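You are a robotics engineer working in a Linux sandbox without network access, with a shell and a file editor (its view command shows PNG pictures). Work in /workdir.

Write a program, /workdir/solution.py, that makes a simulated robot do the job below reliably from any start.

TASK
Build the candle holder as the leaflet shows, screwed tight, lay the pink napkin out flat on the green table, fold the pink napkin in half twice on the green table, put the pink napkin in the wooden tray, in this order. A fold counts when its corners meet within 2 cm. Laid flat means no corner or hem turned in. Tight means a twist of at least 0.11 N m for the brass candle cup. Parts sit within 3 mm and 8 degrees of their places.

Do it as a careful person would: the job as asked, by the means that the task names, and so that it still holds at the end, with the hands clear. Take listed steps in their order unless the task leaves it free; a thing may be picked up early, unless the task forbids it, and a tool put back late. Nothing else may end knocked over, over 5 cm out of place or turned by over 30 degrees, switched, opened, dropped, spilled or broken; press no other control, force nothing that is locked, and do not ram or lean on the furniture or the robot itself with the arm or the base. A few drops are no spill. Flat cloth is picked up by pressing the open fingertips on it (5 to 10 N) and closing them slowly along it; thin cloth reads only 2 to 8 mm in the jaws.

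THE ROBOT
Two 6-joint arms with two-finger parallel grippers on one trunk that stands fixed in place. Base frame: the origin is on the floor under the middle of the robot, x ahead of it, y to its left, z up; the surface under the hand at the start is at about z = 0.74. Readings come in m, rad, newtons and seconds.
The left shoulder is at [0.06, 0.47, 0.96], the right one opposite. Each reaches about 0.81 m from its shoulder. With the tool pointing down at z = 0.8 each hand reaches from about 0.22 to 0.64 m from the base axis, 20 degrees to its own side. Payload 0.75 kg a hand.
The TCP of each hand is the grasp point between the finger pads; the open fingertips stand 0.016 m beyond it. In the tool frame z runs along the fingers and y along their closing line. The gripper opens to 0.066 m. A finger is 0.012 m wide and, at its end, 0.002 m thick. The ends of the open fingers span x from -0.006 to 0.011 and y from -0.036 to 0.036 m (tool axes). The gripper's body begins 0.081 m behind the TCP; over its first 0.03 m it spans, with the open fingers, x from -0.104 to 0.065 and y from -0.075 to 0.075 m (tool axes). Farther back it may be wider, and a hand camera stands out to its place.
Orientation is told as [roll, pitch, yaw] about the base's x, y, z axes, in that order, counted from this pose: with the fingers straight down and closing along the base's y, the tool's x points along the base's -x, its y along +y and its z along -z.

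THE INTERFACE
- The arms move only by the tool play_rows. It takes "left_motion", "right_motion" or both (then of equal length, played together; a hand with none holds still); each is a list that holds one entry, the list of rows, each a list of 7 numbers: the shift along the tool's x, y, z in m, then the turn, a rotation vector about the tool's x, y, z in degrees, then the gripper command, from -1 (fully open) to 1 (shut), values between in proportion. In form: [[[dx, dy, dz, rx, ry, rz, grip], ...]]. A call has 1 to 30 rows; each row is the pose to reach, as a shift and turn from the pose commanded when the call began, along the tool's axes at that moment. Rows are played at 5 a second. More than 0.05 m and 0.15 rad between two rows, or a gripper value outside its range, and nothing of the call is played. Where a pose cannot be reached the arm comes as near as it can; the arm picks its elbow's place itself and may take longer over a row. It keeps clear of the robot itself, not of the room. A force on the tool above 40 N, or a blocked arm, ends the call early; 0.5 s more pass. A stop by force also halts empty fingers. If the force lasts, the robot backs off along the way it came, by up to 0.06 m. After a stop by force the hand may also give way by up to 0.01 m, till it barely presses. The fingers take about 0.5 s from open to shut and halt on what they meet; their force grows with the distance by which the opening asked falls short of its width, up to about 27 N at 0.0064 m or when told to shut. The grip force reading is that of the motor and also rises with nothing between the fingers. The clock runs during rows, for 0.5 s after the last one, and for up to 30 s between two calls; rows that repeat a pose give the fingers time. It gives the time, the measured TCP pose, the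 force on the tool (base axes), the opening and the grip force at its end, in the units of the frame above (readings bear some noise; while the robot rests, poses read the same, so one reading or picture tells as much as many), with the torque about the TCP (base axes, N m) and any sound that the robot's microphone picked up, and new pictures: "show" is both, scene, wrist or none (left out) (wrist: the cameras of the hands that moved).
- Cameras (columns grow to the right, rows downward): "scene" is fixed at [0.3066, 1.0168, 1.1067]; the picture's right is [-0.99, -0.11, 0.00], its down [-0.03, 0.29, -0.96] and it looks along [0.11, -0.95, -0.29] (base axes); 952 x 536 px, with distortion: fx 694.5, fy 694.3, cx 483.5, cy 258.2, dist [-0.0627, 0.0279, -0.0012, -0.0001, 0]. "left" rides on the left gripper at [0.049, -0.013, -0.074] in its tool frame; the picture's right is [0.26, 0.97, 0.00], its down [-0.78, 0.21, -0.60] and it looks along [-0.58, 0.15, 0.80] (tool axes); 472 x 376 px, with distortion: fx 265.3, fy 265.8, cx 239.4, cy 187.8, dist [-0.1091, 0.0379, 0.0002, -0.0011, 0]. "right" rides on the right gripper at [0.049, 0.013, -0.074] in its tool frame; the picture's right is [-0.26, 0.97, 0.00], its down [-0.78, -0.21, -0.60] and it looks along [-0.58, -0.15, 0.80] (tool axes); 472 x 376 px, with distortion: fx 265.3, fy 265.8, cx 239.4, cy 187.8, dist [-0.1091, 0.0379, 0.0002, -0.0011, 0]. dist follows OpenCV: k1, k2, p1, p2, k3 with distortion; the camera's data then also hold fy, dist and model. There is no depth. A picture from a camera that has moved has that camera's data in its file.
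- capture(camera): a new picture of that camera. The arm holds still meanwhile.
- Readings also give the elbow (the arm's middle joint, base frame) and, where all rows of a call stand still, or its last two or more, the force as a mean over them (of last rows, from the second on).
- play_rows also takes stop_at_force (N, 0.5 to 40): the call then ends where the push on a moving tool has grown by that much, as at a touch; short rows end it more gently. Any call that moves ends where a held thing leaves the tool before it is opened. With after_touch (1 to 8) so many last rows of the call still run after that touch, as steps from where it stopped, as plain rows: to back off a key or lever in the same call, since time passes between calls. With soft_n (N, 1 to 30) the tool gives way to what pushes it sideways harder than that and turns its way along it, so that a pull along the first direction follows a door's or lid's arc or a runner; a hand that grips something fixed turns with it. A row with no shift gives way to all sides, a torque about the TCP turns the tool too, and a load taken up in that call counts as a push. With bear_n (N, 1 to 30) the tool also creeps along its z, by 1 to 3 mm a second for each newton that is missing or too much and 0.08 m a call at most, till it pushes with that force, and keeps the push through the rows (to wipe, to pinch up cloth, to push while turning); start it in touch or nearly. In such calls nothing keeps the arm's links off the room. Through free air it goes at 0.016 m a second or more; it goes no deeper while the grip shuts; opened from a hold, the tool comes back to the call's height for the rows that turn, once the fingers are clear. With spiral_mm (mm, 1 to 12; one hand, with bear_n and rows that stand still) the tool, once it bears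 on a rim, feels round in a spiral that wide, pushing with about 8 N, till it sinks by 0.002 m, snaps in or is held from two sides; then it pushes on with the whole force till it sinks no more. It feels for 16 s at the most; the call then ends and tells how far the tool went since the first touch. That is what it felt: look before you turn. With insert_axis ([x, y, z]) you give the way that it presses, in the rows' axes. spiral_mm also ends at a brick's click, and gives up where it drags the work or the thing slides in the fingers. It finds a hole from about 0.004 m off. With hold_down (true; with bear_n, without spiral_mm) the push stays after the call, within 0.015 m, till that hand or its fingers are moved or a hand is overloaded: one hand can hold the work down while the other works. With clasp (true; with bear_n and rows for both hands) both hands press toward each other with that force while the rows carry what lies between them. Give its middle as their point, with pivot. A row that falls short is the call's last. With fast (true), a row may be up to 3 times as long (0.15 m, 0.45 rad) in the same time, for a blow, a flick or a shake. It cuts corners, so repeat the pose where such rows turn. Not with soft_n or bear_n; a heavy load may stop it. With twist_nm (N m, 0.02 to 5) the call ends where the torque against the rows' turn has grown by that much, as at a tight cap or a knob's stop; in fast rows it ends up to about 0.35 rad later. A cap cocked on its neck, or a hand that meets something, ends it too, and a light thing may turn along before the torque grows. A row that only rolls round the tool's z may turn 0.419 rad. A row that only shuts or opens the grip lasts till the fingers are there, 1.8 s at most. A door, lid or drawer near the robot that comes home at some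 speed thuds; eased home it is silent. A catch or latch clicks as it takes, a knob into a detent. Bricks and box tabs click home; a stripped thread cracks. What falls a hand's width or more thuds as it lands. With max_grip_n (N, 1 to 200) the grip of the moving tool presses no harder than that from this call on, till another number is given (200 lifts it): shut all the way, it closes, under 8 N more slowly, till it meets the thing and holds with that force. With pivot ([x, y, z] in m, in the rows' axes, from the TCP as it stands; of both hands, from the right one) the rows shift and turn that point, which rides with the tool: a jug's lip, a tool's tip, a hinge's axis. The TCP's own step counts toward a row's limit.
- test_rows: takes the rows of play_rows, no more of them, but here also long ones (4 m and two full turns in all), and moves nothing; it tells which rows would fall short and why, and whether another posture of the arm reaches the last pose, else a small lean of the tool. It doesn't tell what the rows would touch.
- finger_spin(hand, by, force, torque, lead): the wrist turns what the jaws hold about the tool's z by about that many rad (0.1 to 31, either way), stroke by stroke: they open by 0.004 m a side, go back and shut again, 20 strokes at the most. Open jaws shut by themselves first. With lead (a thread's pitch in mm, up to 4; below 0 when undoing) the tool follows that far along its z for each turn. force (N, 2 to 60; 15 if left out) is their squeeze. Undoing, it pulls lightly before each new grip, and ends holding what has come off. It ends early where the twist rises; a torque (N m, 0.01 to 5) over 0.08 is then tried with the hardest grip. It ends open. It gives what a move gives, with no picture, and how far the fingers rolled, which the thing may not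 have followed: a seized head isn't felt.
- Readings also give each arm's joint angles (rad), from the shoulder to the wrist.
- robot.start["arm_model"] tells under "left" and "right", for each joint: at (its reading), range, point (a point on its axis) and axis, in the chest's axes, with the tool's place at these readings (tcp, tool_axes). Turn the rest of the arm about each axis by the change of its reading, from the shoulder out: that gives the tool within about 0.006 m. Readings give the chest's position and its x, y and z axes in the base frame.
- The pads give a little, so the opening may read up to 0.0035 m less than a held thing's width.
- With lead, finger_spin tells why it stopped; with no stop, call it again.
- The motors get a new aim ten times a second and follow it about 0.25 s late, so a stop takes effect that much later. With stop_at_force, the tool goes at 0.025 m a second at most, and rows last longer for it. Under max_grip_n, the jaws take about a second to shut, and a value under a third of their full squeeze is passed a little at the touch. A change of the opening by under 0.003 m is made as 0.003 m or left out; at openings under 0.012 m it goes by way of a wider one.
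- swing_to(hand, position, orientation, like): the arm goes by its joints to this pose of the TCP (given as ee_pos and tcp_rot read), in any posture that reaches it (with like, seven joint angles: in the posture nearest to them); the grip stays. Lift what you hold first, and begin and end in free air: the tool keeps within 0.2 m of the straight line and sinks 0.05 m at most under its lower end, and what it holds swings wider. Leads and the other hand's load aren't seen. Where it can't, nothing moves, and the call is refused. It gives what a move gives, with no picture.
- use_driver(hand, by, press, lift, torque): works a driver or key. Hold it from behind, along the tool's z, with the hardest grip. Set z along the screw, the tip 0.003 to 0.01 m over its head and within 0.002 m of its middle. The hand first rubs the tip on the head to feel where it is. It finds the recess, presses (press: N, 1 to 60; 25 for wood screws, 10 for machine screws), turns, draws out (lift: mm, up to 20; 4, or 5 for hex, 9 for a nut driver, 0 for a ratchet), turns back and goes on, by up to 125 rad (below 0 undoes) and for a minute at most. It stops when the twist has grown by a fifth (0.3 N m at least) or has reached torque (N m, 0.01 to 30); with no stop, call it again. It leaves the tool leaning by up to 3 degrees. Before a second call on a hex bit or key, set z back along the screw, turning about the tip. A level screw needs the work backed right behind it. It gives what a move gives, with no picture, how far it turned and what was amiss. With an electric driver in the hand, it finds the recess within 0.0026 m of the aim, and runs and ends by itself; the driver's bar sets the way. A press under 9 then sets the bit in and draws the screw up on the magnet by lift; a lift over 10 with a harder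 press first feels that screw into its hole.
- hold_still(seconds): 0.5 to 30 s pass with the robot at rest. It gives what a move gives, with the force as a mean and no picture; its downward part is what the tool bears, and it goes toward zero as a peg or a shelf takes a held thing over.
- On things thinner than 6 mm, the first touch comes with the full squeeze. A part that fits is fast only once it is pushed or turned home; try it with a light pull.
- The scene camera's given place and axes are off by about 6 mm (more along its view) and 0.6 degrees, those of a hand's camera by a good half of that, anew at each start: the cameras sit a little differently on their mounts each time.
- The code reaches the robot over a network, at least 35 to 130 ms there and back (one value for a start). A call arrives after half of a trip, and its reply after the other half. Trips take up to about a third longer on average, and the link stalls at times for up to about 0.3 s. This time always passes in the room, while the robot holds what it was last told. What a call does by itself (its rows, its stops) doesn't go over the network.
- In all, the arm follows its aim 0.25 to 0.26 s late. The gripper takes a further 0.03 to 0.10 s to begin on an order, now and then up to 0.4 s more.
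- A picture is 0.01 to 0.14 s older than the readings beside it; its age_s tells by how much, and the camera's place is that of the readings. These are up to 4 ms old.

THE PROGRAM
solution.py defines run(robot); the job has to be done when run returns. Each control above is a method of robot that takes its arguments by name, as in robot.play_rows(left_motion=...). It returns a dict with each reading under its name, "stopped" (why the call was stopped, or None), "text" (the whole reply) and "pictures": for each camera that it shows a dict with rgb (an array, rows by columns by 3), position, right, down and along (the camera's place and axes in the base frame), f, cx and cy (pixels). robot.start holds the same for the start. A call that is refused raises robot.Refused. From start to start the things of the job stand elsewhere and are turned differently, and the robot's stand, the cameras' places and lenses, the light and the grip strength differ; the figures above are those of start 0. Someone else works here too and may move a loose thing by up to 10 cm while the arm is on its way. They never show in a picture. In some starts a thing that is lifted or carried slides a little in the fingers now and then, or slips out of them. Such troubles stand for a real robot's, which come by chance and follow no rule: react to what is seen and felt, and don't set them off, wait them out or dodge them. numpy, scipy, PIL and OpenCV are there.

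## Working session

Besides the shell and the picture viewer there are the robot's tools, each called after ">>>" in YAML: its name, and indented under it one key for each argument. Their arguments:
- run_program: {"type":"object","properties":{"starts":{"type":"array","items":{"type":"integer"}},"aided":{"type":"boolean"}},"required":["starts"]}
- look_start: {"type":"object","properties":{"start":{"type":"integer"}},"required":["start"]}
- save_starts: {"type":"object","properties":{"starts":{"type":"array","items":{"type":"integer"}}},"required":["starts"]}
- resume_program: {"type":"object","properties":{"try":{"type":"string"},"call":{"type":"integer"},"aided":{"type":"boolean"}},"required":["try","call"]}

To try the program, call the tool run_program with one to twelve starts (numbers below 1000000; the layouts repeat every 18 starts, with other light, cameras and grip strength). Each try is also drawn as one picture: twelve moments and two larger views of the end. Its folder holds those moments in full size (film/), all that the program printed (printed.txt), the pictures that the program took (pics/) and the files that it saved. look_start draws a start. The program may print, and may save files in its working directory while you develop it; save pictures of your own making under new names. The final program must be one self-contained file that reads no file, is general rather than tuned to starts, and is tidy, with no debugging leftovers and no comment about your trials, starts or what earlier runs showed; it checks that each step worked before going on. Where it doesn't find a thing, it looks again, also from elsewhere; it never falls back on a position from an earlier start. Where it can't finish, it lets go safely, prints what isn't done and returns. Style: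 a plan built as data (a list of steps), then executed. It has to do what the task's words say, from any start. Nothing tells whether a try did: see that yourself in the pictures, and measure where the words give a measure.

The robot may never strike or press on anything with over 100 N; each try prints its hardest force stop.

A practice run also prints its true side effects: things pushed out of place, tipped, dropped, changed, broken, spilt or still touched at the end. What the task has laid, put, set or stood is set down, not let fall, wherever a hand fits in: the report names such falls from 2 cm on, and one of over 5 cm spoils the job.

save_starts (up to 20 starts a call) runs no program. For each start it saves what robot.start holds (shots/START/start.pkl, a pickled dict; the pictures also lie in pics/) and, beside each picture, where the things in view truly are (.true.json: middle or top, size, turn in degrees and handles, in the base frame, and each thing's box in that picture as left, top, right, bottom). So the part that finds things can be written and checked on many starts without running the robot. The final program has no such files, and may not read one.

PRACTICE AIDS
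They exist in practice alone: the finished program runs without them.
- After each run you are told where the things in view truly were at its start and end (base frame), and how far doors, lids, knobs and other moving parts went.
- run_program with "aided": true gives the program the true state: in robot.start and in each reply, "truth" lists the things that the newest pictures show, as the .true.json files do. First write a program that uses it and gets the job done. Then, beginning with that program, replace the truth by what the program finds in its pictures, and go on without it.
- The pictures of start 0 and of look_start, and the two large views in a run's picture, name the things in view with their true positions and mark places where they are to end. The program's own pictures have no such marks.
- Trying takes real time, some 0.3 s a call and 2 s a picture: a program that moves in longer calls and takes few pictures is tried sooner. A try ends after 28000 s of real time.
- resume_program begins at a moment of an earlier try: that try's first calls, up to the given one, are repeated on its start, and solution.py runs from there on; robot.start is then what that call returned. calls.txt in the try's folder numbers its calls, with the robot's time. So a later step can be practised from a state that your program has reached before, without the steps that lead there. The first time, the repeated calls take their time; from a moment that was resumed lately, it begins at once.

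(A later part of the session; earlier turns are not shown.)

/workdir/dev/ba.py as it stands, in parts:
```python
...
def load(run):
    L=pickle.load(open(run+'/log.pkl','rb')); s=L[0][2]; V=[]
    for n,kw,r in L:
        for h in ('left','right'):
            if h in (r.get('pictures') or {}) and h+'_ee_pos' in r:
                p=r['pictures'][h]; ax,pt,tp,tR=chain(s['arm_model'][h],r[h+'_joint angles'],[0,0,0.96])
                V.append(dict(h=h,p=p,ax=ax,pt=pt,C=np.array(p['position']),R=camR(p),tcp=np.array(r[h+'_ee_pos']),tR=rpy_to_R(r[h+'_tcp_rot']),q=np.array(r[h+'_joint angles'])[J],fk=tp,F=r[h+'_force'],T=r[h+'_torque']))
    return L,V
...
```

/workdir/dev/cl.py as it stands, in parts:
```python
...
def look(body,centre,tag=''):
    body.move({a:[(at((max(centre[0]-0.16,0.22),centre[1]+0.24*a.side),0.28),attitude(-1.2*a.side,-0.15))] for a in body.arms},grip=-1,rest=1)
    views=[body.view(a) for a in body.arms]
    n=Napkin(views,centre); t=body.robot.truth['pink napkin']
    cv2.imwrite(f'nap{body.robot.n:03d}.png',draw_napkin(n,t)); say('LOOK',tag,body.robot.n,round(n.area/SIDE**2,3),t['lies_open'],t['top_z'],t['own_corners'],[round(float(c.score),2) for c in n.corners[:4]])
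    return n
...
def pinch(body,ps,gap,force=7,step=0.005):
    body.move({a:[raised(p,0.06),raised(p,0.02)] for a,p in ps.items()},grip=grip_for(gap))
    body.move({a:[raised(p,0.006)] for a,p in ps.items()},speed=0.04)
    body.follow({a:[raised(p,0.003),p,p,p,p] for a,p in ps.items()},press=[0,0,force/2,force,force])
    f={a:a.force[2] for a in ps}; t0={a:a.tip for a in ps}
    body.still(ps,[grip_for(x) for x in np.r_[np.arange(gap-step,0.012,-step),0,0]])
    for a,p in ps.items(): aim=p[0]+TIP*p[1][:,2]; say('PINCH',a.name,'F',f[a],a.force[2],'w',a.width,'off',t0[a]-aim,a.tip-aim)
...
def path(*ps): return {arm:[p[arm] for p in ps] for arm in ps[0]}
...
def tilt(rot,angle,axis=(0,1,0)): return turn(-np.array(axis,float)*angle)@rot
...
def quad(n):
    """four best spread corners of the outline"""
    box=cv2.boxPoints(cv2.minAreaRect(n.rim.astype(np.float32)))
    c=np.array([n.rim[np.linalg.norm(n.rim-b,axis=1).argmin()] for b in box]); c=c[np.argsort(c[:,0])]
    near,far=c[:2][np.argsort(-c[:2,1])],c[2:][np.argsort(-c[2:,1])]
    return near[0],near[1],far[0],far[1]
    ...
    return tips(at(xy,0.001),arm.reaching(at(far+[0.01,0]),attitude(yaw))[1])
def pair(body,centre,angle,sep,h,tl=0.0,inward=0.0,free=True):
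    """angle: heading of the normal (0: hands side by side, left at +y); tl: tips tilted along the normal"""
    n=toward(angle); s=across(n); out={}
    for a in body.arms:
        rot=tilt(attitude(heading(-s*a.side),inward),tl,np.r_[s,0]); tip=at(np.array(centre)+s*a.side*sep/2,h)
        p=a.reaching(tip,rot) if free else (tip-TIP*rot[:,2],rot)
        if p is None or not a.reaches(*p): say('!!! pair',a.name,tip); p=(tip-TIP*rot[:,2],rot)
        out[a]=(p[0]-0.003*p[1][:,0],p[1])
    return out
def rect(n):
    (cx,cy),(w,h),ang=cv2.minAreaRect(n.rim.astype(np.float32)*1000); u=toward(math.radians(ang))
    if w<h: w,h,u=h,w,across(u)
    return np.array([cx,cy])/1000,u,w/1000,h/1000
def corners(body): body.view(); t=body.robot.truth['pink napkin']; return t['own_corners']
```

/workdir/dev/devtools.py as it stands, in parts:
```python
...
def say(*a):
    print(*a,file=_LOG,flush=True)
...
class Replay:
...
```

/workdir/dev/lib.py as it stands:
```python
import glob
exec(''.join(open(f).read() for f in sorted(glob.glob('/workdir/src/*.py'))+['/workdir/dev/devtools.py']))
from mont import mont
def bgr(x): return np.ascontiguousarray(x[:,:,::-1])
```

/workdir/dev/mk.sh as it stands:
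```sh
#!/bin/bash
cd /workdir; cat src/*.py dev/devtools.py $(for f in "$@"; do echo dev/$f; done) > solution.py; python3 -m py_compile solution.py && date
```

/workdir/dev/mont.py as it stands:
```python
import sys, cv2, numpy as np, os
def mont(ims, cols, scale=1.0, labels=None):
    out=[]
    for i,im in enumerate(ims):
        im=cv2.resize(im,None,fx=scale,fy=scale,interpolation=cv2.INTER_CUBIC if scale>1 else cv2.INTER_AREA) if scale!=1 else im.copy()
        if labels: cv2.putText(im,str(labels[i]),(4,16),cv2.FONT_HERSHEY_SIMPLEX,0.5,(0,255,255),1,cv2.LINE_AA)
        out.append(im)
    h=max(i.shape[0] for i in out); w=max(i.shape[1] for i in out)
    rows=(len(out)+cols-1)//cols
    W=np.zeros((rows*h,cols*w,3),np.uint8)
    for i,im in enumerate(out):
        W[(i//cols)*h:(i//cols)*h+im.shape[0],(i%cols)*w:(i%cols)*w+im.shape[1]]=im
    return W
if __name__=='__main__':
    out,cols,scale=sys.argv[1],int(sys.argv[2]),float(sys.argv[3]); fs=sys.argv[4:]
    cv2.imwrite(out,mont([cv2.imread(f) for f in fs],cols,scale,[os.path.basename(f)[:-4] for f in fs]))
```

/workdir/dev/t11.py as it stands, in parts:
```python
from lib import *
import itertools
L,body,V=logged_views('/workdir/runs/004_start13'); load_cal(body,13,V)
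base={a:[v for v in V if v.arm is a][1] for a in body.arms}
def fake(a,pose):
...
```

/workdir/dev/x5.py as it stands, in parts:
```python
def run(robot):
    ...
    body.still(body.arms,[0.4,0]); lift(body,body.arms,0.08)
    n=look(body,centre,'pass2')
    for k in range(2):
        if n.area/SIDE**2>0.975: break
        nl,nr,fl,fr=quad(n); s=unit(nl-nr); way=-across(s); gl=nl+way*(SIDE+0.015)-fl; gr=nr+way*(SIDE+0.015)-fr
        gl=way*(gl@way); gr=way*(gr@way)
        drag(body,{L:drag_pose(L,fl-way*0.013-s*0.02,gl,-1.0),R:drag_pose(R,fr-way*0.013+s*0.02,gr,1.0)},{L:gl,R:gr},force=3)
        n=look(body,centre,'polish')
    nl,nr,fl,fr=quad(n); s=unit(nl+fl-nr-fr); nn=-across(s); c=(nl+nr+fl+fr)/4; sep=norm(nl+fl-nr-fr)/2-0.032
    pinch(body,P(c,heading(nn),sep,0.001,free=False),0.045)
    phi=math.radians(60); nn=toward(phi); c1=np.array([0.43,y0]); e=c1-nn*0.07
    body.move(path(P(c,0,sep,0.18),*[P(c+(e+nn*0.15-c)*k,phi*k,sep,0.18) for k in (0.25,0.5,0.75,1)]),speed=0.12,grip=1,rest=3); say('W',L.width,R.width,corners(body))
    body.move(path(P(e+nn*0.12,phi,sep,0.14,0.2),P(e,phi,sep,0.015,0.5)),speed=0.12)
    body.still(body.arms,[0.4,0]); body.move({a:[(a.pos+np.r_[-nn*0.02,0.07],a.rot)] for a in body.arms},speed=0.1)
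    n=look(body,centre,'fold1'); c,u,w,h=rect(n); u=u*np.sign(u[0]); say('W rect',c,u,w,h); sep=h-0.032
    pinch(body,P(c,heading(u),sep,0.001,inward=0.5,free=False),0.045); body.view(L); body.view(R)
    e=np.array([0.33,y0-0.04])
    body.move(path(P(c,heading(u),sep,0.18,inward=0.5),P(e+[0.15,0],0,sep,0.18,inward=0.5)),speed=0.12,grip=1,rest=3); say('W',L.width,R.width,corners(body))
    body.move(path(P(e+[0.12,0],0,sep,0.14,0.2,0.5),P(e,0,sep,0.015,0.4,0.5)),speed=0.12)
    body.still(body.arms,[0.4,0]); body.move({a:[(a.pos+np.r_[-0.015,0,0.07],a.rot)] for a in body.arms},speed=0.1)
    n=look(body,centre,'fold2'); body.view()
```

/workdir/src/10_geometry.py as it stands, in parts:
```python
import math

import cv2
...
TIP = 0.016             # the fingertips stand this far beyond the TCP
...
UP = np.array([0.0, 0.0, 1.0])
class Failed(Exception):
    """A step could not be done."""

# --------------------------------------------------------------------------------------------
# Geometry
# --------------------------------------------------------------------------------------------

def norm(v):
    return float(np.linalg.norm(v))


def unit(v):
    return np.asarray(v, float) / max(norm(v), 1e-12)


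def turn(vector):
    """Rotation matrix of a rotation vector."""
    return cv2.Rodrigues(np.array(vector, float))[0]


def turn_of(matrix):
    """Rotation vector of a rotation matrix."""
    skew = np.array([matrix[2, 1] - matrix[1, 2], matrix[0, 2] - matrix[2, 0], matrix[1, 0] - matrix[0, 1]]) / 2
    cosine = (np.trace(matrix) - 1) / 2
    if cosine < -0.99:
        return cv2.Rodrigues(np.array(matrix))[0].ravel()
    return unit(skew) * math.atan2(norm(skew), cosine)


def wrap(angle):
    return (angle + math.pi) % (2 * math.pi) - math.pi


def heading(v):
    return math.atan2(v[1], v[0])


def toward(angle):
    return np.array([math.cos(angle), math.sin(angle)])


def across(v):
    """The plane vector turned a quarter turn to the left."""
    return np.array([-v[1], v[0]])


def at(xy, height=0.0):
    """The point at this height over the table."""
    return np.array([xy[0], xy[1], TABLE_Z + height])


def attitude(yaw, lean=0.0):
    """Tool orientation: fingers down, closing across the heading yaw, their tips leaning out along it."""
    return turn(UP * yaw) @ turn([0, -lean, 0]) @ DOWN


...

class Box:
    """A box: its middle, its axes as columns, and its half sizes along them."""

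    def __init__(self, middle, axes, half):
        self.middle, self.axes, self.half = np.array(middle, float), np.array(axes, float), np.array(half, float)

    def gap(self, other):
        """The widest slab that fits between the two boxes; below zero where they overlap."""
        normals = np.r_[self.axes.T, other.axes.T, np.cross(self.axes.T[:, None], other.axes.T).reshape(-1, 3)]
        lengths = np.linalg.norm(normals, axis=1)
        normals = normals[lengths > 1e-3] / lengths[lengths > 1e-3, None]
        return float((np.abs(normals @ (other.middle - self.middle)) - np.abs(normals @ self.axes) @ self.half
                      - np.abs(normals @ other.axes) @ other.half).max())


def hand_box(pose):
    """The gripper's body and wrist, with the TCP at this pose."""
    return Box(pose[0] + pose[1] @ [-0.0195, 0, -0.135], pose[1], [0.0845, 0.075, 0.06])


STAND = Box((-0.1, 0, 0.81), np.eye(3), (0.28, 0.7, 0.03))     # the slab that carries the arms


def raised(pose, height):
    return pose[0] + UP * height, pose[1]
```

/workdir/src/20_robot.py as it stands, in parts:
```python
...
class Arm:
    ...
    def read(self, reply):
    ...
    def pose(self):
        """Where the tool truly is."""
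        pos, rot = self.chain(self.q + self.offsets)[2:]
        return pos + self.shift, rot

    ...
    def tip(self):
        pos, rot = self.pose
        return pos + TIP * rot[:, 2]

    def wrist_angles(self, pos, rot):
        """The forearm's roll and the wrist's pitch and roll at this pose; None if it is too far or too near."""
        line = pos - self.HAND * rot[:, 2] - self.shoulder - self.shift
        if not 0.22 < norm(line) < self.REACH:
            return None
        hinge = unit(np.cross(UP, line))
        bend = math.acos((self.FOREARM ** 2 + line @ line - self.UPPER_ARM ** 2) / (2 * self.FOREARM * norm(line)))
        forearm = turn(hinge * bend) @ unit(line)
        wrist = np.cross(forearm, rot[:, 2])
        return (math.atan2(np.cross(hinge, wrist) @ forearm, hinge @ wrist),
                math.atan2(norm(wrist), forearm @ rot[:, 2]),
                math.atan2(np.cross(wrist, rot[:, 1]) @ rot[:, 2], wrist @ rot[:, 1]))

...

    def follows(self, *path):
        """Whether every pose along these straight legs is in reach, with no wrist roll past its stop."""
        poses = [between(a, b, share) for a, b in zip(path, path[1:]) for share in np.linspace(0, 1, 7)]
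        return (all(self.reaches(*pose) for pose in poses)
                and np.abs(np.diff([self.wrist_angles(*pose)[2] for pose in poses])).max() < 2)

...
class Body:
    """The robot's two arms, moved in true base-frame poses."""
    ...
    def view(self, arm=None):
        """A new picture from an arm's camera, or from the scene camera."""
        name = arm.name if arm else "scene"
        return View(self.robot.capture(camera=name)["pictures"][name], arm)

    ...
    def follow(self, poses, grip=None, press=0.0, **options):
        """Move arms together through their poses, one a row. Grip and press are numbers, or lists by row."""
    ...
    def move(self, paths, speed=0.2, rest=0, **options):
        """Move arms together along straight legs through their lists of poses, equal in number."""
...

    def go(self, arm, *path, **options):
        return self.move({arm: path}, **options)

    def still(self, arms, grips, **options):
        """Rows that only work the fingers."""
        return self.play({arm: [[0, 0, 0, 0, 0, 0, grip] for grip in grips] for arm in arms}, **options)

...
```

```bash
cd /workdir; python3 - <<'E'
s=open('dev/x5.py').read()
s=s.replace("phi=math.radians(60); nn=toward(phi); c1=np.array([0.43,y0]); e=c1-nn*0.07","phi=math.radians(75); nn=toward(phi); e=np.array([0.425,-0.012])")
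s=s.replace("P(e,phi,sep,0.015,0.5)","P(e,phi,sep,0.015,0.4)")
s=s.replace("n=look(body,centre,'fold1'); c,u,w,h=rect(n)","n=look(body,(0.44,0.05),'fold1'); c,u,w,h=rect(n)")
s=s.replace("""    pinch(body,P(c,heading(u),sep,0.001,inward=0.5,free=False),0.045); body.view(L); body.view(R)
    e=np.array([0.33,y0-0.04])""","""    if not os.path.exists('.link'): c,u,sep=e+nn*0.08,-across(nn),0.128
    pinch(body,P(c,heading(u),sep,0.001,inward=0.5,free=False),0.045); body.view(L); body.view(R)
    e=np.array([0.33,y0-0.02])""")
open('dev/x5.py','w').write(s)
E
dev/mk.sh cl.py x5.py; python3 dev/fake.py 008_start11 38,39 | grep -E '!!!|LOOK|W rect' | cut -c1-150
```

```text
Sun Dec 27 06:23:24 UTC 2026
LOOK pass1 8 0.915 0.91 0.762 [[0.267, 0.142, 0.741], [0.274, -0.145, 0.741], [0.554, -0.193, 0.741], [0.56, 0.131, 0.741]] [0.79, 0.56, 0.26]
LOOK pass2 24 0.915 0.91 0.762 [[0.267, 0.142, 0.741], [0.274, -0.145, 0.741], [0.554, -0.193, 0.741], [0.56, 0.131, 0.741]] [0.79, 0.58, 0.29]
LOOK polish 32 0.915 0.91 0.762 [[0.267, 0.142, 0.741], [0.274, -0.145, 0.741], [0.554, -0.193, 0.741], [0.56, 0.131, 0.741]] [0.8, 0.53, 0.3]
LOOK polish 40 0.916 0.91 0.762 [[0.267, 0.142, 0.741], [0.274, -0.145, 0.741], [0.554, -0.193, 0.741], [0.56, 0.131, 0.741]] [0.79, 0.58, 0.3]
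!!! pair right [0.5949 0.0978 0.92  ]
!!! hands gap -0.006627236615619814
!!! hands gap -0.01928955250491425
LOOK fold1 53 0.916 0.91 0.762 [[0.267, 0.142, 0.741], [0.274, -0.145, 0.741], [0.554, -0.193, 0.741], [0.56, 0.131, 0.741]] [0.82, 0.5, 0.21]
W rect [ 0.4006 -0.0232] [0.0137 0.9999] 0.3284688720703125 0.31269192504882815
!!! pair left [0.33  0.009 0.755]
!!! pair right [ 0.33  -0.119  0.755]
!!! limit right [ 0.8557  0.427   2.1849  2.4652  0.1165 -3.2682]
!!! limit right [ 0.902   0.4622  2.2293  2.9918  0.1902 -3.7678]
!!! limit right [ 0.902   0.4622  2.2293  2.9918  0.1902 -3.7678]
!!! limit right [ 0.902   0.4622  2.2293  2.9918  0.1902 -3.7678]
!!! limit right [ 0.9114  0.3831  2.2433  2.9783  0.1422 -3.7398]
!!! limit right [ 0.9209  0.3229  2.2524  2.949   0.0912 -3.7019]
!!! limit right [ 0.9306  0.2639  2.2575  2.8191  0.0378 -3.5637]
!!! limit right [ 0.9404  0.2065  2.2587  3.3827 -0.0206 -4.1251]
!!! limit right [ 0.9315  0.117   2.2371  3.0609 -0.2043 -3.7574]
!!! limit right [ 0.9263  0.0405  2.2145  3.0541 -0.3896 -3.7086]
!!! limit right [ 0.918  -0.0228  2.1815  3.0599 -0.5723 -3.674 ]
!!! limit right [ 0.9066 -0.0731  2.1403  3.0654 -0.7503 -3.6443]
!!! limit right [ 0.8922 -0.1117  2.0932  3.0711 -0.9227 -3.6175]
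!!! limit right [ 0.8747 -0.1401  2.042   3.0763 -1.089  -3.5929]
!!! limit right [ 0.8542 -0.1599  1.9883  3.0808 -1.2491 -3.57  ]
!!! limit right [ 0.8307 -0.1726  1.9335  3.0843 -1.4031 -3.5489]
!!! limit right [ 0.8043 -0.1798  1.8789  3.0865 -1.5514 -3.5296]
!!! limit right [ 0.8043 -0.1798  1.8789  3.0865 -1.5514 -3.5296]
LOOK fold2 67 0.915 0.91 0.762 [[0.267, 0.142, 0.741], [0.274, -0.145, 0.741], [0.554, -0.193, 0.741], [0.56, 0.131, 0.741]] [0.8, 0.54, 0.28]
```

```bash
cd /workdir; python3 - <<'E'
s=open('dev/cl.py').read()
s=s.replace("def pair(body,centre,angle,sep,h,tl=0.0,inward=0.0,free=True):","def pair(body,centre,angle,sep,h,tl=0.0,inward=0.0,free=True,flip=False):")
s=s.replace("rot=tilt(attitude(heading(-s*a.side),inward),tl,np.r_[s,0])","rot=tilt(attitude(heading(s*a.side),-inward) if flip else attitude(heading(-s*a.side),inward),tl,np.r_[s,0])")
open('dev/cl.py','w').write(s)
s=open('dev/x5.py').read()
i=s.index("    phi=math.radians(75)")
s=s[:i]+'''    phi=math.radians(75); nn=toward(phi); e=np.array([0.425,-0.012])
    body.move(path(P(c,0,sep,0.18),*[P(c+(e+nn*0.12-c)*k,phi*k,sep,0.175) for k in (0.25,0.5,0.75,1)]),speed=0.12,grip=1,rest=3); say('W',L.width,R.width,corners(body))
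    body.move(path(P(e+nn*0.11,phi,sep,0.13,0.1),P(e,phi,sep,0.015,0.4)),speed=0.12)
    body.still(body.arms,[0.4,0]); body.move({a:[(a.pos+np.r_[-nn*0.02,0.07],a.rot)] for a in body.arms},speed=0.1)
    n=look(body,(0.44,0.05),'fold1'); c,u,w,h=rect(n); u=u*np.sign(u[0]); say('W rect',c,u,w,h); sep=h-0.032
    if not os.path.exists('.link'): c,u,sep=e+nn*0.08,-across(nn),0.128
    Q=lambda *a,**k: pair(body,*a,flip=True,**k); ph=heading(u)
    body.move({a:[(at((0.38,0.05+0.2*a.side),0.2),attitude(0))] for a in body.arms})
    body.move(path(Q(c,ph,0.3,0.12),Q(c,ph,sep,0.1,inward=0.3)))
    pinch(body,Q(c,ph,sep,0.001,inward=0.3,free=False),0.045); body.view(L); body.view(R)
    e=c-u*0.08
    body.move(path(Q(c,ph,sep,0.18,inward=0.3),Q(e+u*0.12,ph,sep,0.175,inward=0.3)),speed=0.12,grip=1,rest=3); say('W',L.width,R.width,corners(body))
    body.move(path(Q(e+u*0.11,ph,sep,0.13,0.1,0.3),Q(e,ph,sep,0.015,0.4,0.3)),speed=0.12)
    body.still(body.arms,[0.4,0]); body.move({a:[(a.pos+np.r_[-u*0.015,0.07],a.rot)] for a in body.arms},speed=0.1)
    body.move({a:[(at((0.38,0.05+0.2*a.side),0.2),attitude(0))] for a in body.arms})
    n=look(body,(0.44,0.05),'fold2'); body.view()
'''
open('dev/x5.py','w').write(s)
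E
dev/mk.sh cl.py x5.py; python3 dev/fake.py 008_start11 38,39 | grep -E '!!!|LOOK|W rect' | cut -c1-100
```

```text
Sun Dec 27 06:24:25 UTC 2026
LOOK pass1 8 0.915 0.91 0.762 [[0.267, 0.142, 0.741], [0.274, -0.145, 0.741], [0.554, -0.193, 0.741]
LOOK pass2 24 0.915 0.91 0.762 [[0.267, 0.142, 0.741], [0.274, -0.145, 0.741], [0.554, -0.193, 0.741
LOOK polish 32 0.915 0.91 0.762 [[0.267, 0.142, 0.741], [0.274, -0.145, 0.741], [0.554, -0.193, 0.74
LOOK polish 40 0.916 0.91 0.762 [[0.267, 0.142, 0.741], [0.274, -0.145, 0.741], [0.554, -0.193, 0.74
!!! hands gap -0.022189143008418497
!!! hands gap -0.021827097813974614
LOOK fold1 53 0.916 0.91 0.762 [[0.267, 0.142, 0.741], [0.274, -0.145, 0.741], [0.554, -0.193, 0.741
W rect [ 0.4005 -0.0232] [0.0139 0.9999] 0.3283871765136719 0.3127226257324219
!!! pair left [0.385  0.1478 0.755 ]
!!! limit right [ 1.0597  0.727   1.4009 -0.3671  0.6369  3.1001]
!!! limit right [ 1.107   0.7484  1.4378 -0.497   0.599   3.2499]
!!! limit right [ 1.1552  0.7773  1.4629 -0.6341  0.5793  3.4097]
!!! limit right [ 1.1552  0.7773  1.4629 -0.6341  0.5793  3.4097]
!!! limit right [ 1.1552  0.7773  1.4629 -0.6341  0.5793  3.4097]
!!! limit right [ 1.1628  0.7209  1.4679 -0.6061  0.6104  3.3759]
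!!! limit right [ 1.1704  0.6843  1.4691 -0.5814  0.643   3.351 ]
!!! limit right [ 1.1781  0.6494  1.4532 -0.5583  0.6776  3.327 ]
!!! limit right [ 1.1858  0.6165  1.4471 -0.5367  0.7142  3.3042]
!!! limit right [ 1.1521  0.5772  1.5022 -0.4764  0.6874  3.1333]
LOOK fold2 70 0.916 0.91 0.762 [[0.267, 0.142, 0.741], [0.274, -0.145, 0.741], [0.554, -0.193, 0.741
```

```bash
cd /workdir; python3 - <<'E'
s=open('src/10_geometry.py').read()
i=s.index("class Box:"); j=s.index("STAND = ")
s=s[:i]+'''class Box:
    """A box, or an array of like boxes: the middle, the axes as columns, and the half sizes along them."""

    def __init__(self, middle, axes, half):
        self.middle, self.axes, self.half = np.array(middle, float), np.array(axes, float), np.array(half, float)

    def gap(self, other):
        """The widest slab that fits between the two boxes; below zero where they overlap."""
        own, others = np.broadcast_arrays(self.axes, other.axes)
        a, b = np.swapaxes(own, -1, -2), np.swapaxes(others, -1, -2)
        mixed = np.cross(a[..., None, :], b[..., None, :, :]).reshape(*a.shape[:-2], 9, 3)
        normals = np.concatenate([a, b, mixed], -2)
        lengths = np.linalg.norm(normals, axis=-1)
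        gaps = (np.abs(normals @ (other.middle - self.middle)[..., None])[..., 0]
                - np.abs(normals @ own) @ self.half - np.abs(normals @ others) @ other.half)
        return np.where(lengths > 1e-3, gaps / np.maximum(lengths, 1e-3), -1).max(-1)


def hand_box(pose):
    """The gripper's body and wrist, with the TCP at this pose or these poses."""
    return Box(pose[0] + pose[1] @ [-0.0195, 0, -0.135], pose[1], [0.0845, 0.075, 0.06])


'''+s[j:]
s=s.replace('''def unit(v):
    return np.asarray(v, float) / max(norm(v), 1e-12)
''','''def unit(v):
    return np.asarray(v, float) / np.maximum(np.linalg.norm(v, axis=-1, keepdims=True), 1e-12)


def dot(a, b):
    return (a * b).sum(-1)
''')
s+='''def tipped(tip, rot):
    """The pose that puts the middle of the fingertips at tip."""
    return tip - rot @ [0.003, 0, TIP], rot


'''
open('src/10_geometry.py','w').write(s)

s=open('src/20_robot.py').read()
i=s.index("    def wrist_angles"); j=s.index("    def follows")
s=s[:i]+'''    def forearm(self, wrist):
        """The elbow's axis and the forearm's direction, with the wrist at this place or these places."""
        line = wrist - self.shoulder - self.shift
        far = np.linalg.norm(line, axis=-1, keepdims=True)
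        hinge = unit(np.cross(UP, line))
        bend = np.arccos(np.clip((self.FOREARM ** 2 + far ** 2 - self.UPPER_ARM ** 2) / (2 * self.FOREARM * far), -1, 1))
        return hinge, (np.cos(bend) * line + np.sin(bend) * np.cross(hinge, line)) / far

    def wrist(self, pos, rot):
        """The wrist's place, the forearm's roll and the wrist's pitch and roll, for a pose or for poses."""
        closing, pointing = rot[..., 1], rot[..., 2]
        place = pos - self.HAND * pointing
        hinge, forearm = self.forearm(place)
        axis = np.cross(forearm, pointing)
        angles = [np.arctan2(dot(np.cross(hinge, axis), forearm), dot(hinge, axis)),
                  np.arctan2(np.linalg.norm(axis, axis=-1), dot(forearm, pointing)),
                  np.arctan2(dot(np.cross(axis, closing), pointing), dot(axis, closing))]
        return np.concatenate([place, np.stack(angles, -1)], -1)

    def pose_of(self, wrist):
        """The pose that belongs to a wrist's place and angles."""
        hinge, forearm = self.forearm(wrist[:3])
        axis = turn(forearm * wrist[3]) @ hinge
        pointing = turn(axis * wrist[4]) @ forearm
        closing = turn(pointing * wrist[5]) @ axis
        return wrist[:3] + self.HAND * pointing, np.stack([np.cross(closing, pointing), closing, pointing], 1)

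    def glide(self, a, b, share):
        """The pose a share of the way from a to b, with the wrist on a straight line and its joints turning evenly."""
        return self.pose_of((1 - share) * self.wrist(*a) + share * self.wrist(*b))

    def reaches(self, pos, rot):
        """Whether a pose is in reach and clear of the stand, with the wrist neither straight nor near a stop."""
        wrist = self.wrist(pos, rot)
        far = np.linalg.norm(wrist[..., :3] - self.shoulder - self.shift, axis=-1)
        clear = ((pos[..., 0] > 0.225) | (pos[..., 2] > 0.9)) & (hand_box((pos, rot)).gap(STAND) > 0)
        return (clear & (far > 0.22) & (far < self.REACH) & (np.abs(wrist[..., 3]) < 1.45)
                & (wrist[..., 4] > 0.3) & (wrist[..., 4] < 2.0) & (np.abs(wrist[..., 5]) < 2.9))

'''+s[j:]
s=s.replace("np.abs(np.diff([self.wrist_angles(*pose)[2] for pose in poses])).max() < 2","np.abs(np.diff([self.wrist(*pose)[5] for pose in poses])).max() < 2")
s=s.replace('''    def go(self, arm, *path, **options):''','''    def travel(self, goals, speed=0.25, **options):
        """Move arms through free air to their poses, however far their wrists have to turn."""
        starts = {arm: arm.pose for arm in goals}
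        shares = np.linspace(0, 1, 9)
        paths = {arm: [arm.glide(starts[arm], goals[arm], share) for share in shares] for arm in goals}
        step = max(max(norm(b[0] - a[0]) * 5 / speed, norm(turn_of(b[1] @ a[1].T)) / 0.135)
                   for path in paths.values() for a, b in zip(path, path[1:]))
        count = max(1, math.ceil(8 * step))
        return self.follow({arm: [arm.glide(starts[arm], goals[arm], (k + 1) / count) for k in range(count)]
                            for arm in goals}, **options)

    def go(self, arm, *path, **options):''')
open('src/20_robot.py','w').write(s)
open('src/25_planning.py','w').write('''# --------------------------------------------------------------------------------------------
# Planning how the hands hold cloth
# --------------------------------------------------------------------------------------------

LEANS = np.arange(-1.2, 1.21, 0.1)


class Station:
    """A place for the fingertips, with their closing line level along a heading or tilted toward it.

    The hand is free to lean about that line, and to tilt by up to slack more or less.
    """

    def __init__(self, tip, closing, tilt=0.0, slack=0.0):
        self.tip, self.closing, self.tilt, self.slack = np.array(tip, float), closing, tilt, slack

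    def choices(self, arm, flip, obstacles):
        """Costs, positions and orientations of the poses open to an arm, with its hand either way round."""
        tilts = np.arange(-self.slack, self.slack + 0.01, 0.15)
        tilts -= tilts[np.abs(tilts).argmin()]
        hinge = np.r_[-across(toward(self.closing)), 0]
        leaned = np.array([attitude(self.closing + flip * math.pi / 2, lean) for lean in LEANS])
        rot = (np.array([turn(hinge * (self.tilt + tilt)) for tilt in tilts])[:, None] @ leaned).reshape(-1, 3, 3)
        pos = tipped(self.tip, rot)[0]
        cost = np.add.outer(1.5 * tilts ** 2, LEANS ** 2).ravel() + 0.03 * arm.wrist(pos, rot)[:, 5] ** 2
        good = arm.reaches(pos, rot)
        for box in obstacles:
            good &= hand_box((pos, rot)).gap(box) > 0.005
        return cost[good], pos[good], rot[good]


def cheapest_apart(choices):
    """The cost and the poses of the cheapest pick, one for each arm, that keeps the hands apart; or None."""
    if min(len(own[0]) for own in choices) == 0:
        return None
    costs = choices[0][0] if len(choices) == 1 else np.add.outer(choices[0][0], choices[1][0])
    order = np.argsort(costs, None)
    for first in range(0, len(order), 300):
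        picks = np.unravel_index(order[first:first + 300], costs.shape)
        poses = [(own[1][pick], own[2][pick]) for own, pick in zip(choices, picks)]
        apart = np.flatnonzero(hand_box(poses[0]).gap(hand_box(poses[1])) > 0.02) if len(poses) == 2 else [0]
        if len(apart):
            return costs.flat[order[first + apart[0]]], [(pos[apart[0]], rot[apart[0]]) for pos, rot in poses]
    return None


def plan_hands(stations, obstacles=()):
    """Poses for a list of {arm: Station}: their cost and a list of {arm: pose}, or infinity and None."""
    arms = list(stations[0])
    choices = {(arm, flip): [own[arm].choices(arm, flip, obstacles) for own in stations] for arm in arms for flip in (1, -1)}
    best = math.inf, None
    for flips in itertools.product((1, -1), repeat=len(arms)):
        picks = list(itertools.takewhile(bool, map(cheapest_apart, zip(*[choices[key] for key in zip(arms, flips)]))))
        if len(picks) < len(stations):
            continue
        rolls = [[arm.wrist(*pose)[5] for arm, pose in zip(arms, poses)] for _, poses in picks]
        cost = np.mean([cost for cost, _ in picks])
        if np.abs(np.diff(rolls, axis=0)).max(initial=0) < 2 and cost < best[0]:
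            best = cost, [dict(zip(arms, poses)) for _, poses in picks]
    return best


def abreast(body, middle, angle, span, height, tilt=0.0, slack=0.0):
    """Stations for both hands, side by side across a heading and closing along it."""
    return {arm: Station(at(middle + across(toward(angle)) * arm.side * span / 2, height), angle, tilt, slack)
            for arm in body.arms}


def legs(poses):
    """A list of {arm: pose} as {arm: list of poses}."""
    return {arm: [own[arm] for own in poses] for arm in poses[0]}


''')
s=open('src/10_geometry.py').read().replace("import math\n","import itertools\nimport math\n",1); open('src/10_geometry.py','w').write(s)
E
cat > dev/t15.py <<'E'
import sys; sys.path.insert(0,'/workdir/dev')
from lib import *
body=Body(Replay(pickle.load(open('/workdir/shots/11/start.pkl','rb')))); L,R=body.arms
p=L.pose; q=L.pose_of(L.wrist(*p)); print(p[0]-q[0],norm(p[1]-q[1]),L.wrist(*p),L.q)
def f1(c,e,phi,tl):
    nn=toward(phi); A=lambda *a:abreast(body,*a); sep=0.288
    return [A(c,0,sep,0.001),A(c,0,sep,0.18,0,0.6)]+[A(c+(e+nn*0.12-c)*k,phi*k,sep,0.175,0,0.6) for k in (0.33,0.66,1)]+[A(e+nn*0.06,phi,sep,0.08,tl/2,0.3),A(e,phi,sep,0.015,tl)]
def f2(c,ph,tl):
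    nn=toward(ph); A=lambda *a:abreast(body,*a); sep=0.128; e=c-nn*0.08
    return [A(c,ph,sep,0.001),A(c,ph,sep,0.18,0,0.6),A(e+nn*0.12,ph,sep,0.175,0,0.6),A(e+nn*0.06,ph,sep,0.08,tl/2,0.3),A(e,ph,sep,0.015,tl)]
t=time.time()
for front in (0.175,0.225,0.275,0.325):
  for deg in (45,60,75,90):
    phi=math.radians(deg); nn=toward(phi); out=[]
    for cy in (0.0,0.05,0.1,0.15):
        cx=max(front+0.015+0.16*math.sin(phi)+0.08*math.cos(phi),0.27+0.144*math.sin(phi)+0.08*math.cos(phi)); c=np.array([cx,cy])
        c1,p1=plan_hands(f1(np.array([max(front+0.18,0.4),cy-0.03]),c-nn*0.08,phi,0.5)); c2,p2=plan_hands(f2(c,phi-math.pi/2,0.5))
        out.append('%.2f/%.2f'%(c1,c2))
    print(front,deg,round(cx,3),out)
print(time.time()-t)
E
python3 dev/t15.py
```

```text
[0. 0. 0.] 9.629090469728505e-16 [ 0.3525  0.2278  1.2364 -0.0015  1.5288 -0.6876] [0.6919 0.0697 1.5641 0.0021 1.529  0.6868]
0.175 45 0.428 ['inf/inf', '0.25/inf', 'inf/inf', 'inf/inf']
0.175 60 0.435 ['inf/inf', 'inf/0.37', 'inf/inf', 'inf/inf']
0.175 75 0.43 ['inf/inf', 'inf/inf', 'inf/inf', 'inf/inf']
0.175 90 0.414 ['inf/inf', 'inf/inf', 'inf/inf', 'inf/inf']
0.225 45 0.428 ['inf/inf', '0.26/inf', 'inf/inf', 'inf/inf']
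0.225 60 0.435 ['inf/inf', 'inf/0.37', 'inf/inf', 'inf/inf']
0.225 75 0.43 ['inf/inf', 'inf/inf', 'inf/inf', 'inf/inf']
0.225 90 0.414 ['inf/inf', 'inf/inf', 'inf/inf', 'inf/inf']
0.275 45 0.46 ['0.15/inf', '0.18/inf', 'inf/inf', 'inf/inf']
0.275 60 0.469 ['inf/inf', 'inf/0.28', 'inf/0.25', 'inf/inf']
0.275 75 0.465 ['inf/inf', 'inf/inf', 'inf/inf', 'inf/inf']
0.275 90 0.45 ['inf/inf', 'inf/inf', 'inf/inf', 'inf/inf']
0.325 45 0.51 ['inf/inf', 'inf/inf', 'inf/0.76', 'inf/0.65']
0.325 60 0.519 ['inf/inf', 'inf/inf', 'inf/0.37', 'inf/0.57']
0.325 75 0.515 ['inf/inf', 'inf/inf', 'inf/inf', 'inf/0.84']
0.325 90 0.5 ['inf/inf', 'inf/inf', 'inf/inf', 'inf/inf']
8.356057405471802
```

```bash
cd /workdir; cat > dev/t16.py <<'E'
exec(open('/workdir/dev/t15.py').read().split('t=time')[0])
print(L.limits)
def diag(sts):
    for k,st in enumerate(sts):
        o=[]
        for a in body.arms:
            for f in (1,-1):
                c,p,r=st[a].choices(a,f,())
                o.append('%s%+d %d %.2f'%(a.name[0],f,len(c),c.min() if len(c) else 9))
        ap=[cheapest_apart([st[L].choices(L,f,()),st[R].choices(R,g,())]) for f in (1,-1) for g in (1,-1)]
        print(k,st[L].tip[:2],st[R].tip[:2],o,['%.2f'%x[0] if x else '-' for x in ap])
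for deg,c in ((60,(0.44,0.05)),(75,(0.44,0.1)),(90,(0.44,0.12))):
    phi=math.radians(deg); nn=toward(phi); c=np.array(c); print(deg)
    diag(f1(np.array([0.4,0.02]),c-nn*0.08,phi,0.5)); diag(f2(c,phi-math.pi/2,0.5))
E
python3 dev/t16.py
```

```text
[0. 0. 0.] 9.629090469728505e-16 [ 0.3525  0.2278  1.2364 -0.0015  1.5288 -0.6876] [0.6919 0.0697 1.5641 0.0021 1.529  0.6868]
[[-3.0543  3.0543]
 [-1.8151  1.2217]
 [ 0.0349  3.1067]
 [-3.0543  3.0543]
 [-1.8326  2.1991]
 [-3.0543  3.0543]]
60
0 [0.4   0.164] [ 0.4   -0.124] ['l+1 16 0.15', 'l-1 16 0.02', 'r+1 14 0.02', 'r-1 14 0.16'] ['0.17', '0.32', '0.04', '0.18']
1 [0.4   0.164] [ 0.4   -0.124] ['l+1 136 0.16', 'l-1 146 0.02', 'r+1 133 0.02', 'r-1 126 0.17'] ['0.18', '0.33', '0.04', '0.19']
2 [0.371  0.1768] [ 0.4686 -0.0942] ['l+1 94 0.21', 'l-1 125 0.01', 'r+1 113 0.04', 'r-1 117 0.12'] ['0.25', '0.33', '0.05', '0.12']
3 [0.3478 0.1736] [ 0.5314 -0.0483] ['l+1 76 0.32', 'l-1 120 0.00', 'r+1 33 0.37', 'r-1 32 0.38'] ['0.69', '0.70', '0.37', '0.38']
4 [0.3353 0.1566] [0.5847 0.0126] ['l+1 84 0.24', 'l-1 124 0.00', 'r+1 0 9.00', 'r-1 0 9.00'] ['-', '-', '-', '-']
5 [0.3053 0.1047] [ 0.5547 -0.0393] ['l+1 52 0.18', 'l-1 60 0.01', 'r+1 34 0.15', 'r-1 32 0.07'] ['0.34', '0.26', '0.17', '0.08']
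6 [0.2753 0.0527] [ 0.5247 -0.0913] ['l+1 0 9.00', 'l-1 1 0.11', 'r+1 18 0.14', 'r-1 18 0.02'] ['-', '-', '0.30', '0.13']
0 [0.472  0.1054] [ 0.408  -0.0054] ['l+1 19 0.09', 'l-1 18 0.06', 'r+1 6 0.00', 'r-1 1 0.49'] ['0.25', '0.58', '0.56', '0.56']
1 [0.472  0.1054] [ 0.408  -0.0054] ['l+1 120 0.09', 'l-1 118 0.06', 'r+1 67 0.04', 'r-1 41 0.43'] ['0.26', '0.52', '0.52', '0.60']
2 [0.5066 0.0854] [ 0.4426 -0.0254] ['l+1 79 0.13', 'l-1 78 0.09', 'r+1 66 0.04', 'r-1 43 0.32'] ['0.29', '0.45', '0.59', '0.56']
3 [0.4547 0.1154] [0.3907 0.0046] ['l+1 115 0.10', 'l-1 113 0.05', 'r+1 37 0.00', 'r-1 15 0.37'] ['0.24', '0.46', '0.55', '0.55']
4 [0.4027 0.1454] [0.3387 0.0346] ['l+1 5 0.25', 'l-1 12 0.01', 'r+1 1 0.01', 'r-1 0 9.00'] ['0.82', '-', '-', '-']
75
0 [0.4   0.164] [ 0.4   -0.124] ['l+1 16 0.15', 'l-1 16 0.02', 'r+1 14 0.02', 'r-1 14 0.16'] ['0.17', '0.32', '0.04', '0.18']
1 [0.4   0.164] [ 0.4   -0.124] ['l+1 136 0.16', 'l-1 146 0.02', 'r+1 133 0.02', 'r-1 126 0.17'] ['0.18', '0.33', '0.04', '0.19']
2 [0.3563 0.1899] [ 0.4769 -0.0716] ['l+1 88 0.23', 'l-1 127 0.00', 'r+1 94 0.08', 'r-1 95 0.14'] ['0.31', '0.37', '0.08', '0.14']
3 [0.3237 0.1918] [0.5427 0.0048] ['l+1 83 0.28', 'l-1 128 0.00', 'r+1 10 0.62', 'r-1 10 0.60'] ['0.91', '0.89', '0.62', '0.60']
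4 [0.3113 0.1759] [0.5894 0.1014] ['l+1 109 0.19', 'l-1 145 0.01', 'r+1 0 9.00', 'r-1 0 9.00'] ['-', '-', '-', '-']
5 [0.2957 0.118 ] [0.5739 0.0434] ['l+1 58 0.15', 'l-1 67 0.02', 'r+1 2 0.56', 'r-1 2 0.57'] ['0.71', '0.73', '0.87', '0.61']
6 [0.2802 0.06  ] [ 0.5584 -0.0145] ['l+1 0 9.00', 'l-1 4 0.03', 'r+1 10 0.17', 'r-1 10 0.03'] ['-', '-', '0.20', '0.06']
0 [0.4566 0.1618] [0.4234 0.0382] ['l+1 21 0.11', 'l-1 21 0.04', 'r+1 7 0.05', 'r-1 6 0.26'] ['0.26', '0.38', '0.55', '0.46']
1 [0.4566 0.1618] [0.4234 0.0382] ['l+1 162 0.12', 'l-1 159 0.04', 'r+1 56 0.13', 'r-1 45 0.31'] ['0.31', '0.43', '0.52', '0.46']
2 [0.4952 0.1515] [0.4621 0.0278] ['l+1 131 0.11', 'l-1 128 0.04', 'r+1 51 0.17', 'r-1 46 0.37'] ['0.31', '0.48', '0.52', '0.50']
3 [0.4372 0.167 ] [0.4041 0.0434] ['l+1 99 0.13', 'l-1 107 0.03', 'r+1 29 0.04', 'r-1 17 0.31'] ['0.25', '0.44', '0.53', '0.52']
4 [0.3793 0.1825] [0.3462 0.0589] ['l+1 0 9.00', 'l-1 13 0.00', 'r+1 5 0.01', 'r-1 0 9.00'] ['-', '-', '-', '-']
90
0 [0.4   0.164] [ 0.4   -0.124] ['l+1 16 0.15', 'l-1 16 0.02', 'r+1 14 0.02', 'r-1 14 0.16'] ['0.17', '0.32', '0.04', '0.18']
1 [0.4   0.164] [ 0.4   -0.124] ['l+1 136 0.16', 'l-1 146 0.02', 'r+1 133 0.02', 'r-1 126 0.17'] ['0.18', '0.33', '0.04', '0.19']
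2 [0.3419 0.1913] [ 0.4845 -0.0589] ['l+1 84 0.25', 'l-1 127 0.00', 'r+1 78 0.08', 'r-1 79 0.13'] ['0.33', '0.38', '0.09', '0.14']
3 [0.3025 0.1857] [0.5503 0.0391] ['l+1 95 0.24', 'l-1 136 0.00', 'r+1 0 9.00', 'r-1 0 9.00'] ['-', '-', '-', '-']
4 [0.296 0.16 ] [0.584 0.16 ] ['l+1 148 0.15', 'l-1 176 0.03', 'r+1 0 9.00', 'r-1 0 9.00'] ['-', '-', '-', '-']
5 [0.296 0.1  ] [0.584 0.1  ] ['l+1 64 0.12', 'l-1 79 0.04', 'r+1 0 9.00', 'r-1 0 9.00'] ['-', '-', '-', '-']
6 [0.296 0.04 ] [0.584 0.04 ] ['l+1 1 0.12', 'l-1 4 0.04', 'r+1 5 0.47', 'r-1 5 0.40'] ['0.96', '0.52', '0.83', '0.45']
0 [0.44  0.184] [0.44  0.056] ['l+1 18 0.14', 'l-1 18 0.03', 'r+1 6 0.18', 'r-1 6 0.32'] ['0.34', '0.46', '0.54', '0.43']
1 [0.44  0.184] [0.44  0.056] ['l+1 146 0.15', 'l-1 149 0.03', 'r+1 51 0.21', 'r-1 55 0.37'] ['0.38', '0.51', '0.51', '0.45']
2 [0.48  0.184] [0.48  0.056] ['l+1 137 0.14', 'l-1 134 0.03', 'r+1 44 0.41', 'r-1 48 0.47'] ['0.55', '0.61', '0.58', '0.57']
3 [0.42  0.184] [0.42  0.056] ['l+1 69 0.18', 'l-1 82 0.01', 'r+1 34 0.05', 'r-1 30 0.24'] ['0.31', '0.42', '0.52', '0.41']
4 [0.36  0.184] [0.36  0.056] ['l+1 3 0.22', 'l-1 13 0.00', 'r+1 6 0.00', 'r-1 0 9.00'] ['-', '-', '-', '-']
```

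```bash
cd /workdir; cat > dev/t16.py <<'E'
exec(open('/workdir/dev/t15.py').read().split('t=time')[0])
def f2(c,ph,tl,fwd=0.04):
    nn=toward(ph); A=lambda *a:abreast(body,*a); sep=0.128; e=c-nn*(0.12-fwd)
    return [A(c,ph,sep,0.001),A(c,ph,sep,0.18,0,0.9),A(e+nn*0.12,ph,sep,0.175,0,0.9),A(e+nn*0.06,ph,sep,0.08,tl/2,0.9),A(e,ph,sep,0.015,tl,0.9)]
for front in (0.225,0.275,0.325):
  for deg in (0,15,30,45):
   for dx in (0,0.04):
    phi=math.radians(deg); nn=toward(phi); out=[]
    for cy in (-0.1,-0.05,0.0,0.05,0.1):
        cx=dx+max(front+0.015+0.16*math.sin(phi)+0.08*math.cos(phi),0.28+0.144*math.sin(phi)+0.08*math.cos(phi)); c=np.array([cx,cy])
        c1,p1=plan_hands(f1(np.array([max(front+0.18,0.4),cy]),c-nn*0.08,phi,0.5)); c2,p2=plan_hands(f2(c,phi-math.pi/2,0.4)); c3,p3=plan_hands([{a:Station(s[b].tip,s[b].closing,s[b].tilt,s[b].slack) for a,b in ((L,L),(R,R))} for s in f2(c,phi+math.pi/2,0.4)])
        out.append('%.2f/%.2f/%.2f'%(c1,c2,c3))
    print(front,deg,round(cx,3),' '.join(o.replace('inf',' -- ') for o in out))
E
python3 dev/t16.py
```

```text
[0. 0. 0.] 9.629090469728505e-16 [ 0.3525  0.2278  1.2364 -0.0015  1.5288 -0.6876] [0.6919 0.0697 1.5641 0.0021 1.529  0.6868]
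0.225 0 0.36  -- / -- / --   -- / -- /0.36  -- / -- / --   -- /0.36/ --   -- / -- / -- 
0.225 0 0.4 0.04/ -- / --  0.03/ -- /0.41 0.03/ -- / --  0.03/0.41/ --  0.04/ -- / -- 
0.225 15 0.395  -- / -- / --   -- / -- / --   -- / -- / --   -- /0.35/ --   -- /0.44/ -- 
0.225 15 0.435 0.05/ -- / --  0.04/ -- / --  0.04/ -- / --  0.05/0.37/ --  0.08/0.53/ -- 
0.225 30 0.421  -- / -- / --   -- / -- / --   -- / -- / --  0.19/0.29/ --  0.23/0.33/ -- 
0.225 30 0.461 0.11/ -- / --  0.12/ -- / --  0.11/ -- / --  0.10/0.45/ --  0.16/0.39/ -- 
0.225 45 0.438  -- / -- / --   -- / -- / --   -- / -- / --  0.20/0.26/ --   -- /0.26/ -- 
0.225 45 0.478  -- / -- / --  0.13/ -- / --  0.17/ -- / --   -- / -- / --   -- /0.29/ -- 
0.275 0 0.37  -- / -- / --   -- / -- /0.37  -- / -- / --   -- /0.37/ --   -- / -- / -- 
0.275 0 0.41 0.06/ -- / --  0.04/ -- /0.43 0.04/ -- / --  0.04/0.43/ --  0.06/ -- / -- 
0.275 15 0.409  -- / -- / --   -- / -- / --   -- / -- / --   -- /0.36/ --   -- /0.46/ -- 
0.275 15 0.449 0.06/ -- / --  0.04/ -- / --  0.04/ -- / --  0.06/0.46/ --  0.10/0.56/ -- 
0.275 30 0.439  -- / -- / --   -- / -- / --  0.15/ -- / --  0.19/0.35/ --  0.24/0.34/ -- 
0.275 30 0.479 0.08/ -- / --  0.08/ -- / --  0.10/ -- / --  0.15/ -- / --   -- /0.48/ -- 
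0.275 45 0.46  -- / -- / --   -- / -- / --  0.15/ -- / --  0.20/0.27/ --   -- /0.28/ -- 
0.275 45 0.5  -- / -- / --  0.15/ -- / --  0.17/ -- / --   -- / -- / --   -- /0.40/ -- 
0.325 0 0.42 0.10/ -- / --  0.05/ -- /0.46 0.04/ -- / --  0.05/0.46/ --  0.10/ -- / -- 
0.325 0 0.46 0.11/ -- / --  0.06/ -- /0.67 0.04/ -- / --  0.06/0.67/ --  0.11/ -- / -- 
0.325 15 0.459 0.10/ -- / --  0.05/ -- / --  0.05/ -- / --  0.08/0.51/ --  0.15/0.62/ -- 
0.325 15 0.499 0.13/ -- / --  0.07/ -- / --  0.08/ -- /1.61 0.12/ -- / --  0.21/0.81/ -- 
0.325 30 0.489 0.14/ -- / --  0.09/ -- / --  0.12/ -- / --  0.19/ -- / --   -- /0.54/ -- 
0.325 30 0.529 0.19/ -- / --  0.14/ -- / --  0.17/ -- / --   -- / -- / --   -- /0.88/ -- 
0.325 45 0.51 0.20/ -- / --  0.19/ -- / --   -- / -- / --   -- / -- / --   -- /0.69/ -- 
0.325 45 0.55 0.27/ -- / --   -- / -- / --   -- / -- / --   -- / -- / --   -- / -- / -- 
```

```bash
cd /workdir; python3 - <<'E'
s=open('dev/x5.py').read()
i=s.index("    nl,nr,fl,fr=quad(n); s=unit(nl+fl-nr-fr)")
s=s[:i]+'''    nl,nr,fl,fr=quad(n); s=unit(nl+fl-nr-fr); nn=-across(s); c=(nl+nr+fl+fr)/4; sep=norm(nl+fl-nr-fr)/2-0.032
    if not os.path.exists('.link'): sep=0.288
    phi=math.radians(-15); c1=np.array([0.435,-0.045])
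    fold(body,c,heading(nn),sep,c1-toward(phi)*0.08,phi,0.5,0.0)
    n=look(body,c1,'fold1'); c,u,w,h=rect(n); u=u*np.sign(u[1]); say('W rect',c,u,w,h); sep=h-0.032
    if not os.path.exists('.link'): c,u,sep=c1,across(toward(phi)),0.128
    fold(body,c,heading(u),sep,c-u*0.08,heading(u),0.4,0.9)
    n=look(body,c1,'fold2'); body.view()
def fold(body,c,a0,sep,e,a1,tl,slack):
    A=lambda *a:abreast(body,*a); nn=toward(a1)
    st=[A(c,a0,sep,0.001),A(c,a0,sep,0.18,0,0.9),A(e+nn*0.12,a1,sep,0.175,0,0.9),A(e+nn*0.06,a1,sep,0.08,tl/2,0.9),A(e,a1,sep,0.015,tl,slack)]
    cost,ps=plan_hands(st); say('W plan',cost)
    if ps is None: raise Failed('no plan')
    approach(body,ps[0])
    pinch(body,ps[0],0.045)
    body.move(legs([{a:raised(p,0.03) for a,p in ps[0].items()}]+ps[1:3]),speed=0.12,grip=1,rest=3); say('W',body.left.width,body.right.width,corners(body))
    body.move(legs(ps[3:]),speed=0.12)
    body.still(body.arms,[0.4,0]); body.move({a:[(a.pos+np.r_[-nn*0.015,0.07],a.rot)] for a in body.arms},speed=0.1)
    body.travel({a:(a.pos+[0,0.08*a.side,0.04],a.rot) for a in body.arms})
def approach(body,ps):
    body.travel({a:(p[0]+[0,0.1*a.side,0.11],p[1]) for a,p in ps.items()})
'''
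open('dev/x5.py','w').write(s)
s=open('dev/cl.py').read()
s=s.replace("body.move({a:[(at((max(centre[0]-0.16,0.22),centre[1]+0.24*a.side),0.28),attitude(-1.2*a.side,-0.15))] for a in body.arms},grip=-1,rest=1)","body.travel({a:(at((max(centre[0]-0.16,0.22),centre[1]+0.24*a.side),0.28),attitude(-1.2*a.side,-0.15)) for a in body.arms},grip=-1)")
open('dev/cl.py','w').write(s)
E
dev/mk.sh cl.py x5.py; python3 dev/fake.py 008_start11 38,39 | grep -E '!!!|LOOK|W rect|W plan' | cut -c1-100
```

```text
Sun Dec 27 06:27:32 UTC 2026
LOOK pass1 8 0.915 0.91 0.762 [[0.267, 0.142, 0.741], [0.274, -0.145, 0.741], [0.554, -0.193, 0.741]
LOOK pass2 24 0.915 0.91 0.762 [[0.267, 0.142, 0.741], [0.274, -0.145, 0.741], [0.554, -0.193, 0.741
LOOK polish 32 0.915 0.91 0.762 [[0.267, 0.142, 0.741], [0.274, -0.145, 0.741], [0.554, -0.193, 0.74
LOOK polish 40 0.915 0.91 0.762 [[0.267, 0.142, 0.741], [0.274, -0.145, 0.741], [0.554, -0.193, 0.74
W plan 0.043490592192903146
LOOK fold1 54 0.916 0.91 0.762 [[0.267, 0.142, 0.741], [0.274, -0.145, 0.741], [0.554, -0.193, 0.741
W rect [ 0.4003 -0.0241] [0.0153 0.9999] 0.3298717041015625 0.31317974853515623
W plan 0.4097486017453712
LOOK fold2 68 0.916 0.91 0.762 [[0.267, 0.142, 0.741], [0.274, -0.145, 0.741], [0.554, -0.193, 0.741
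```

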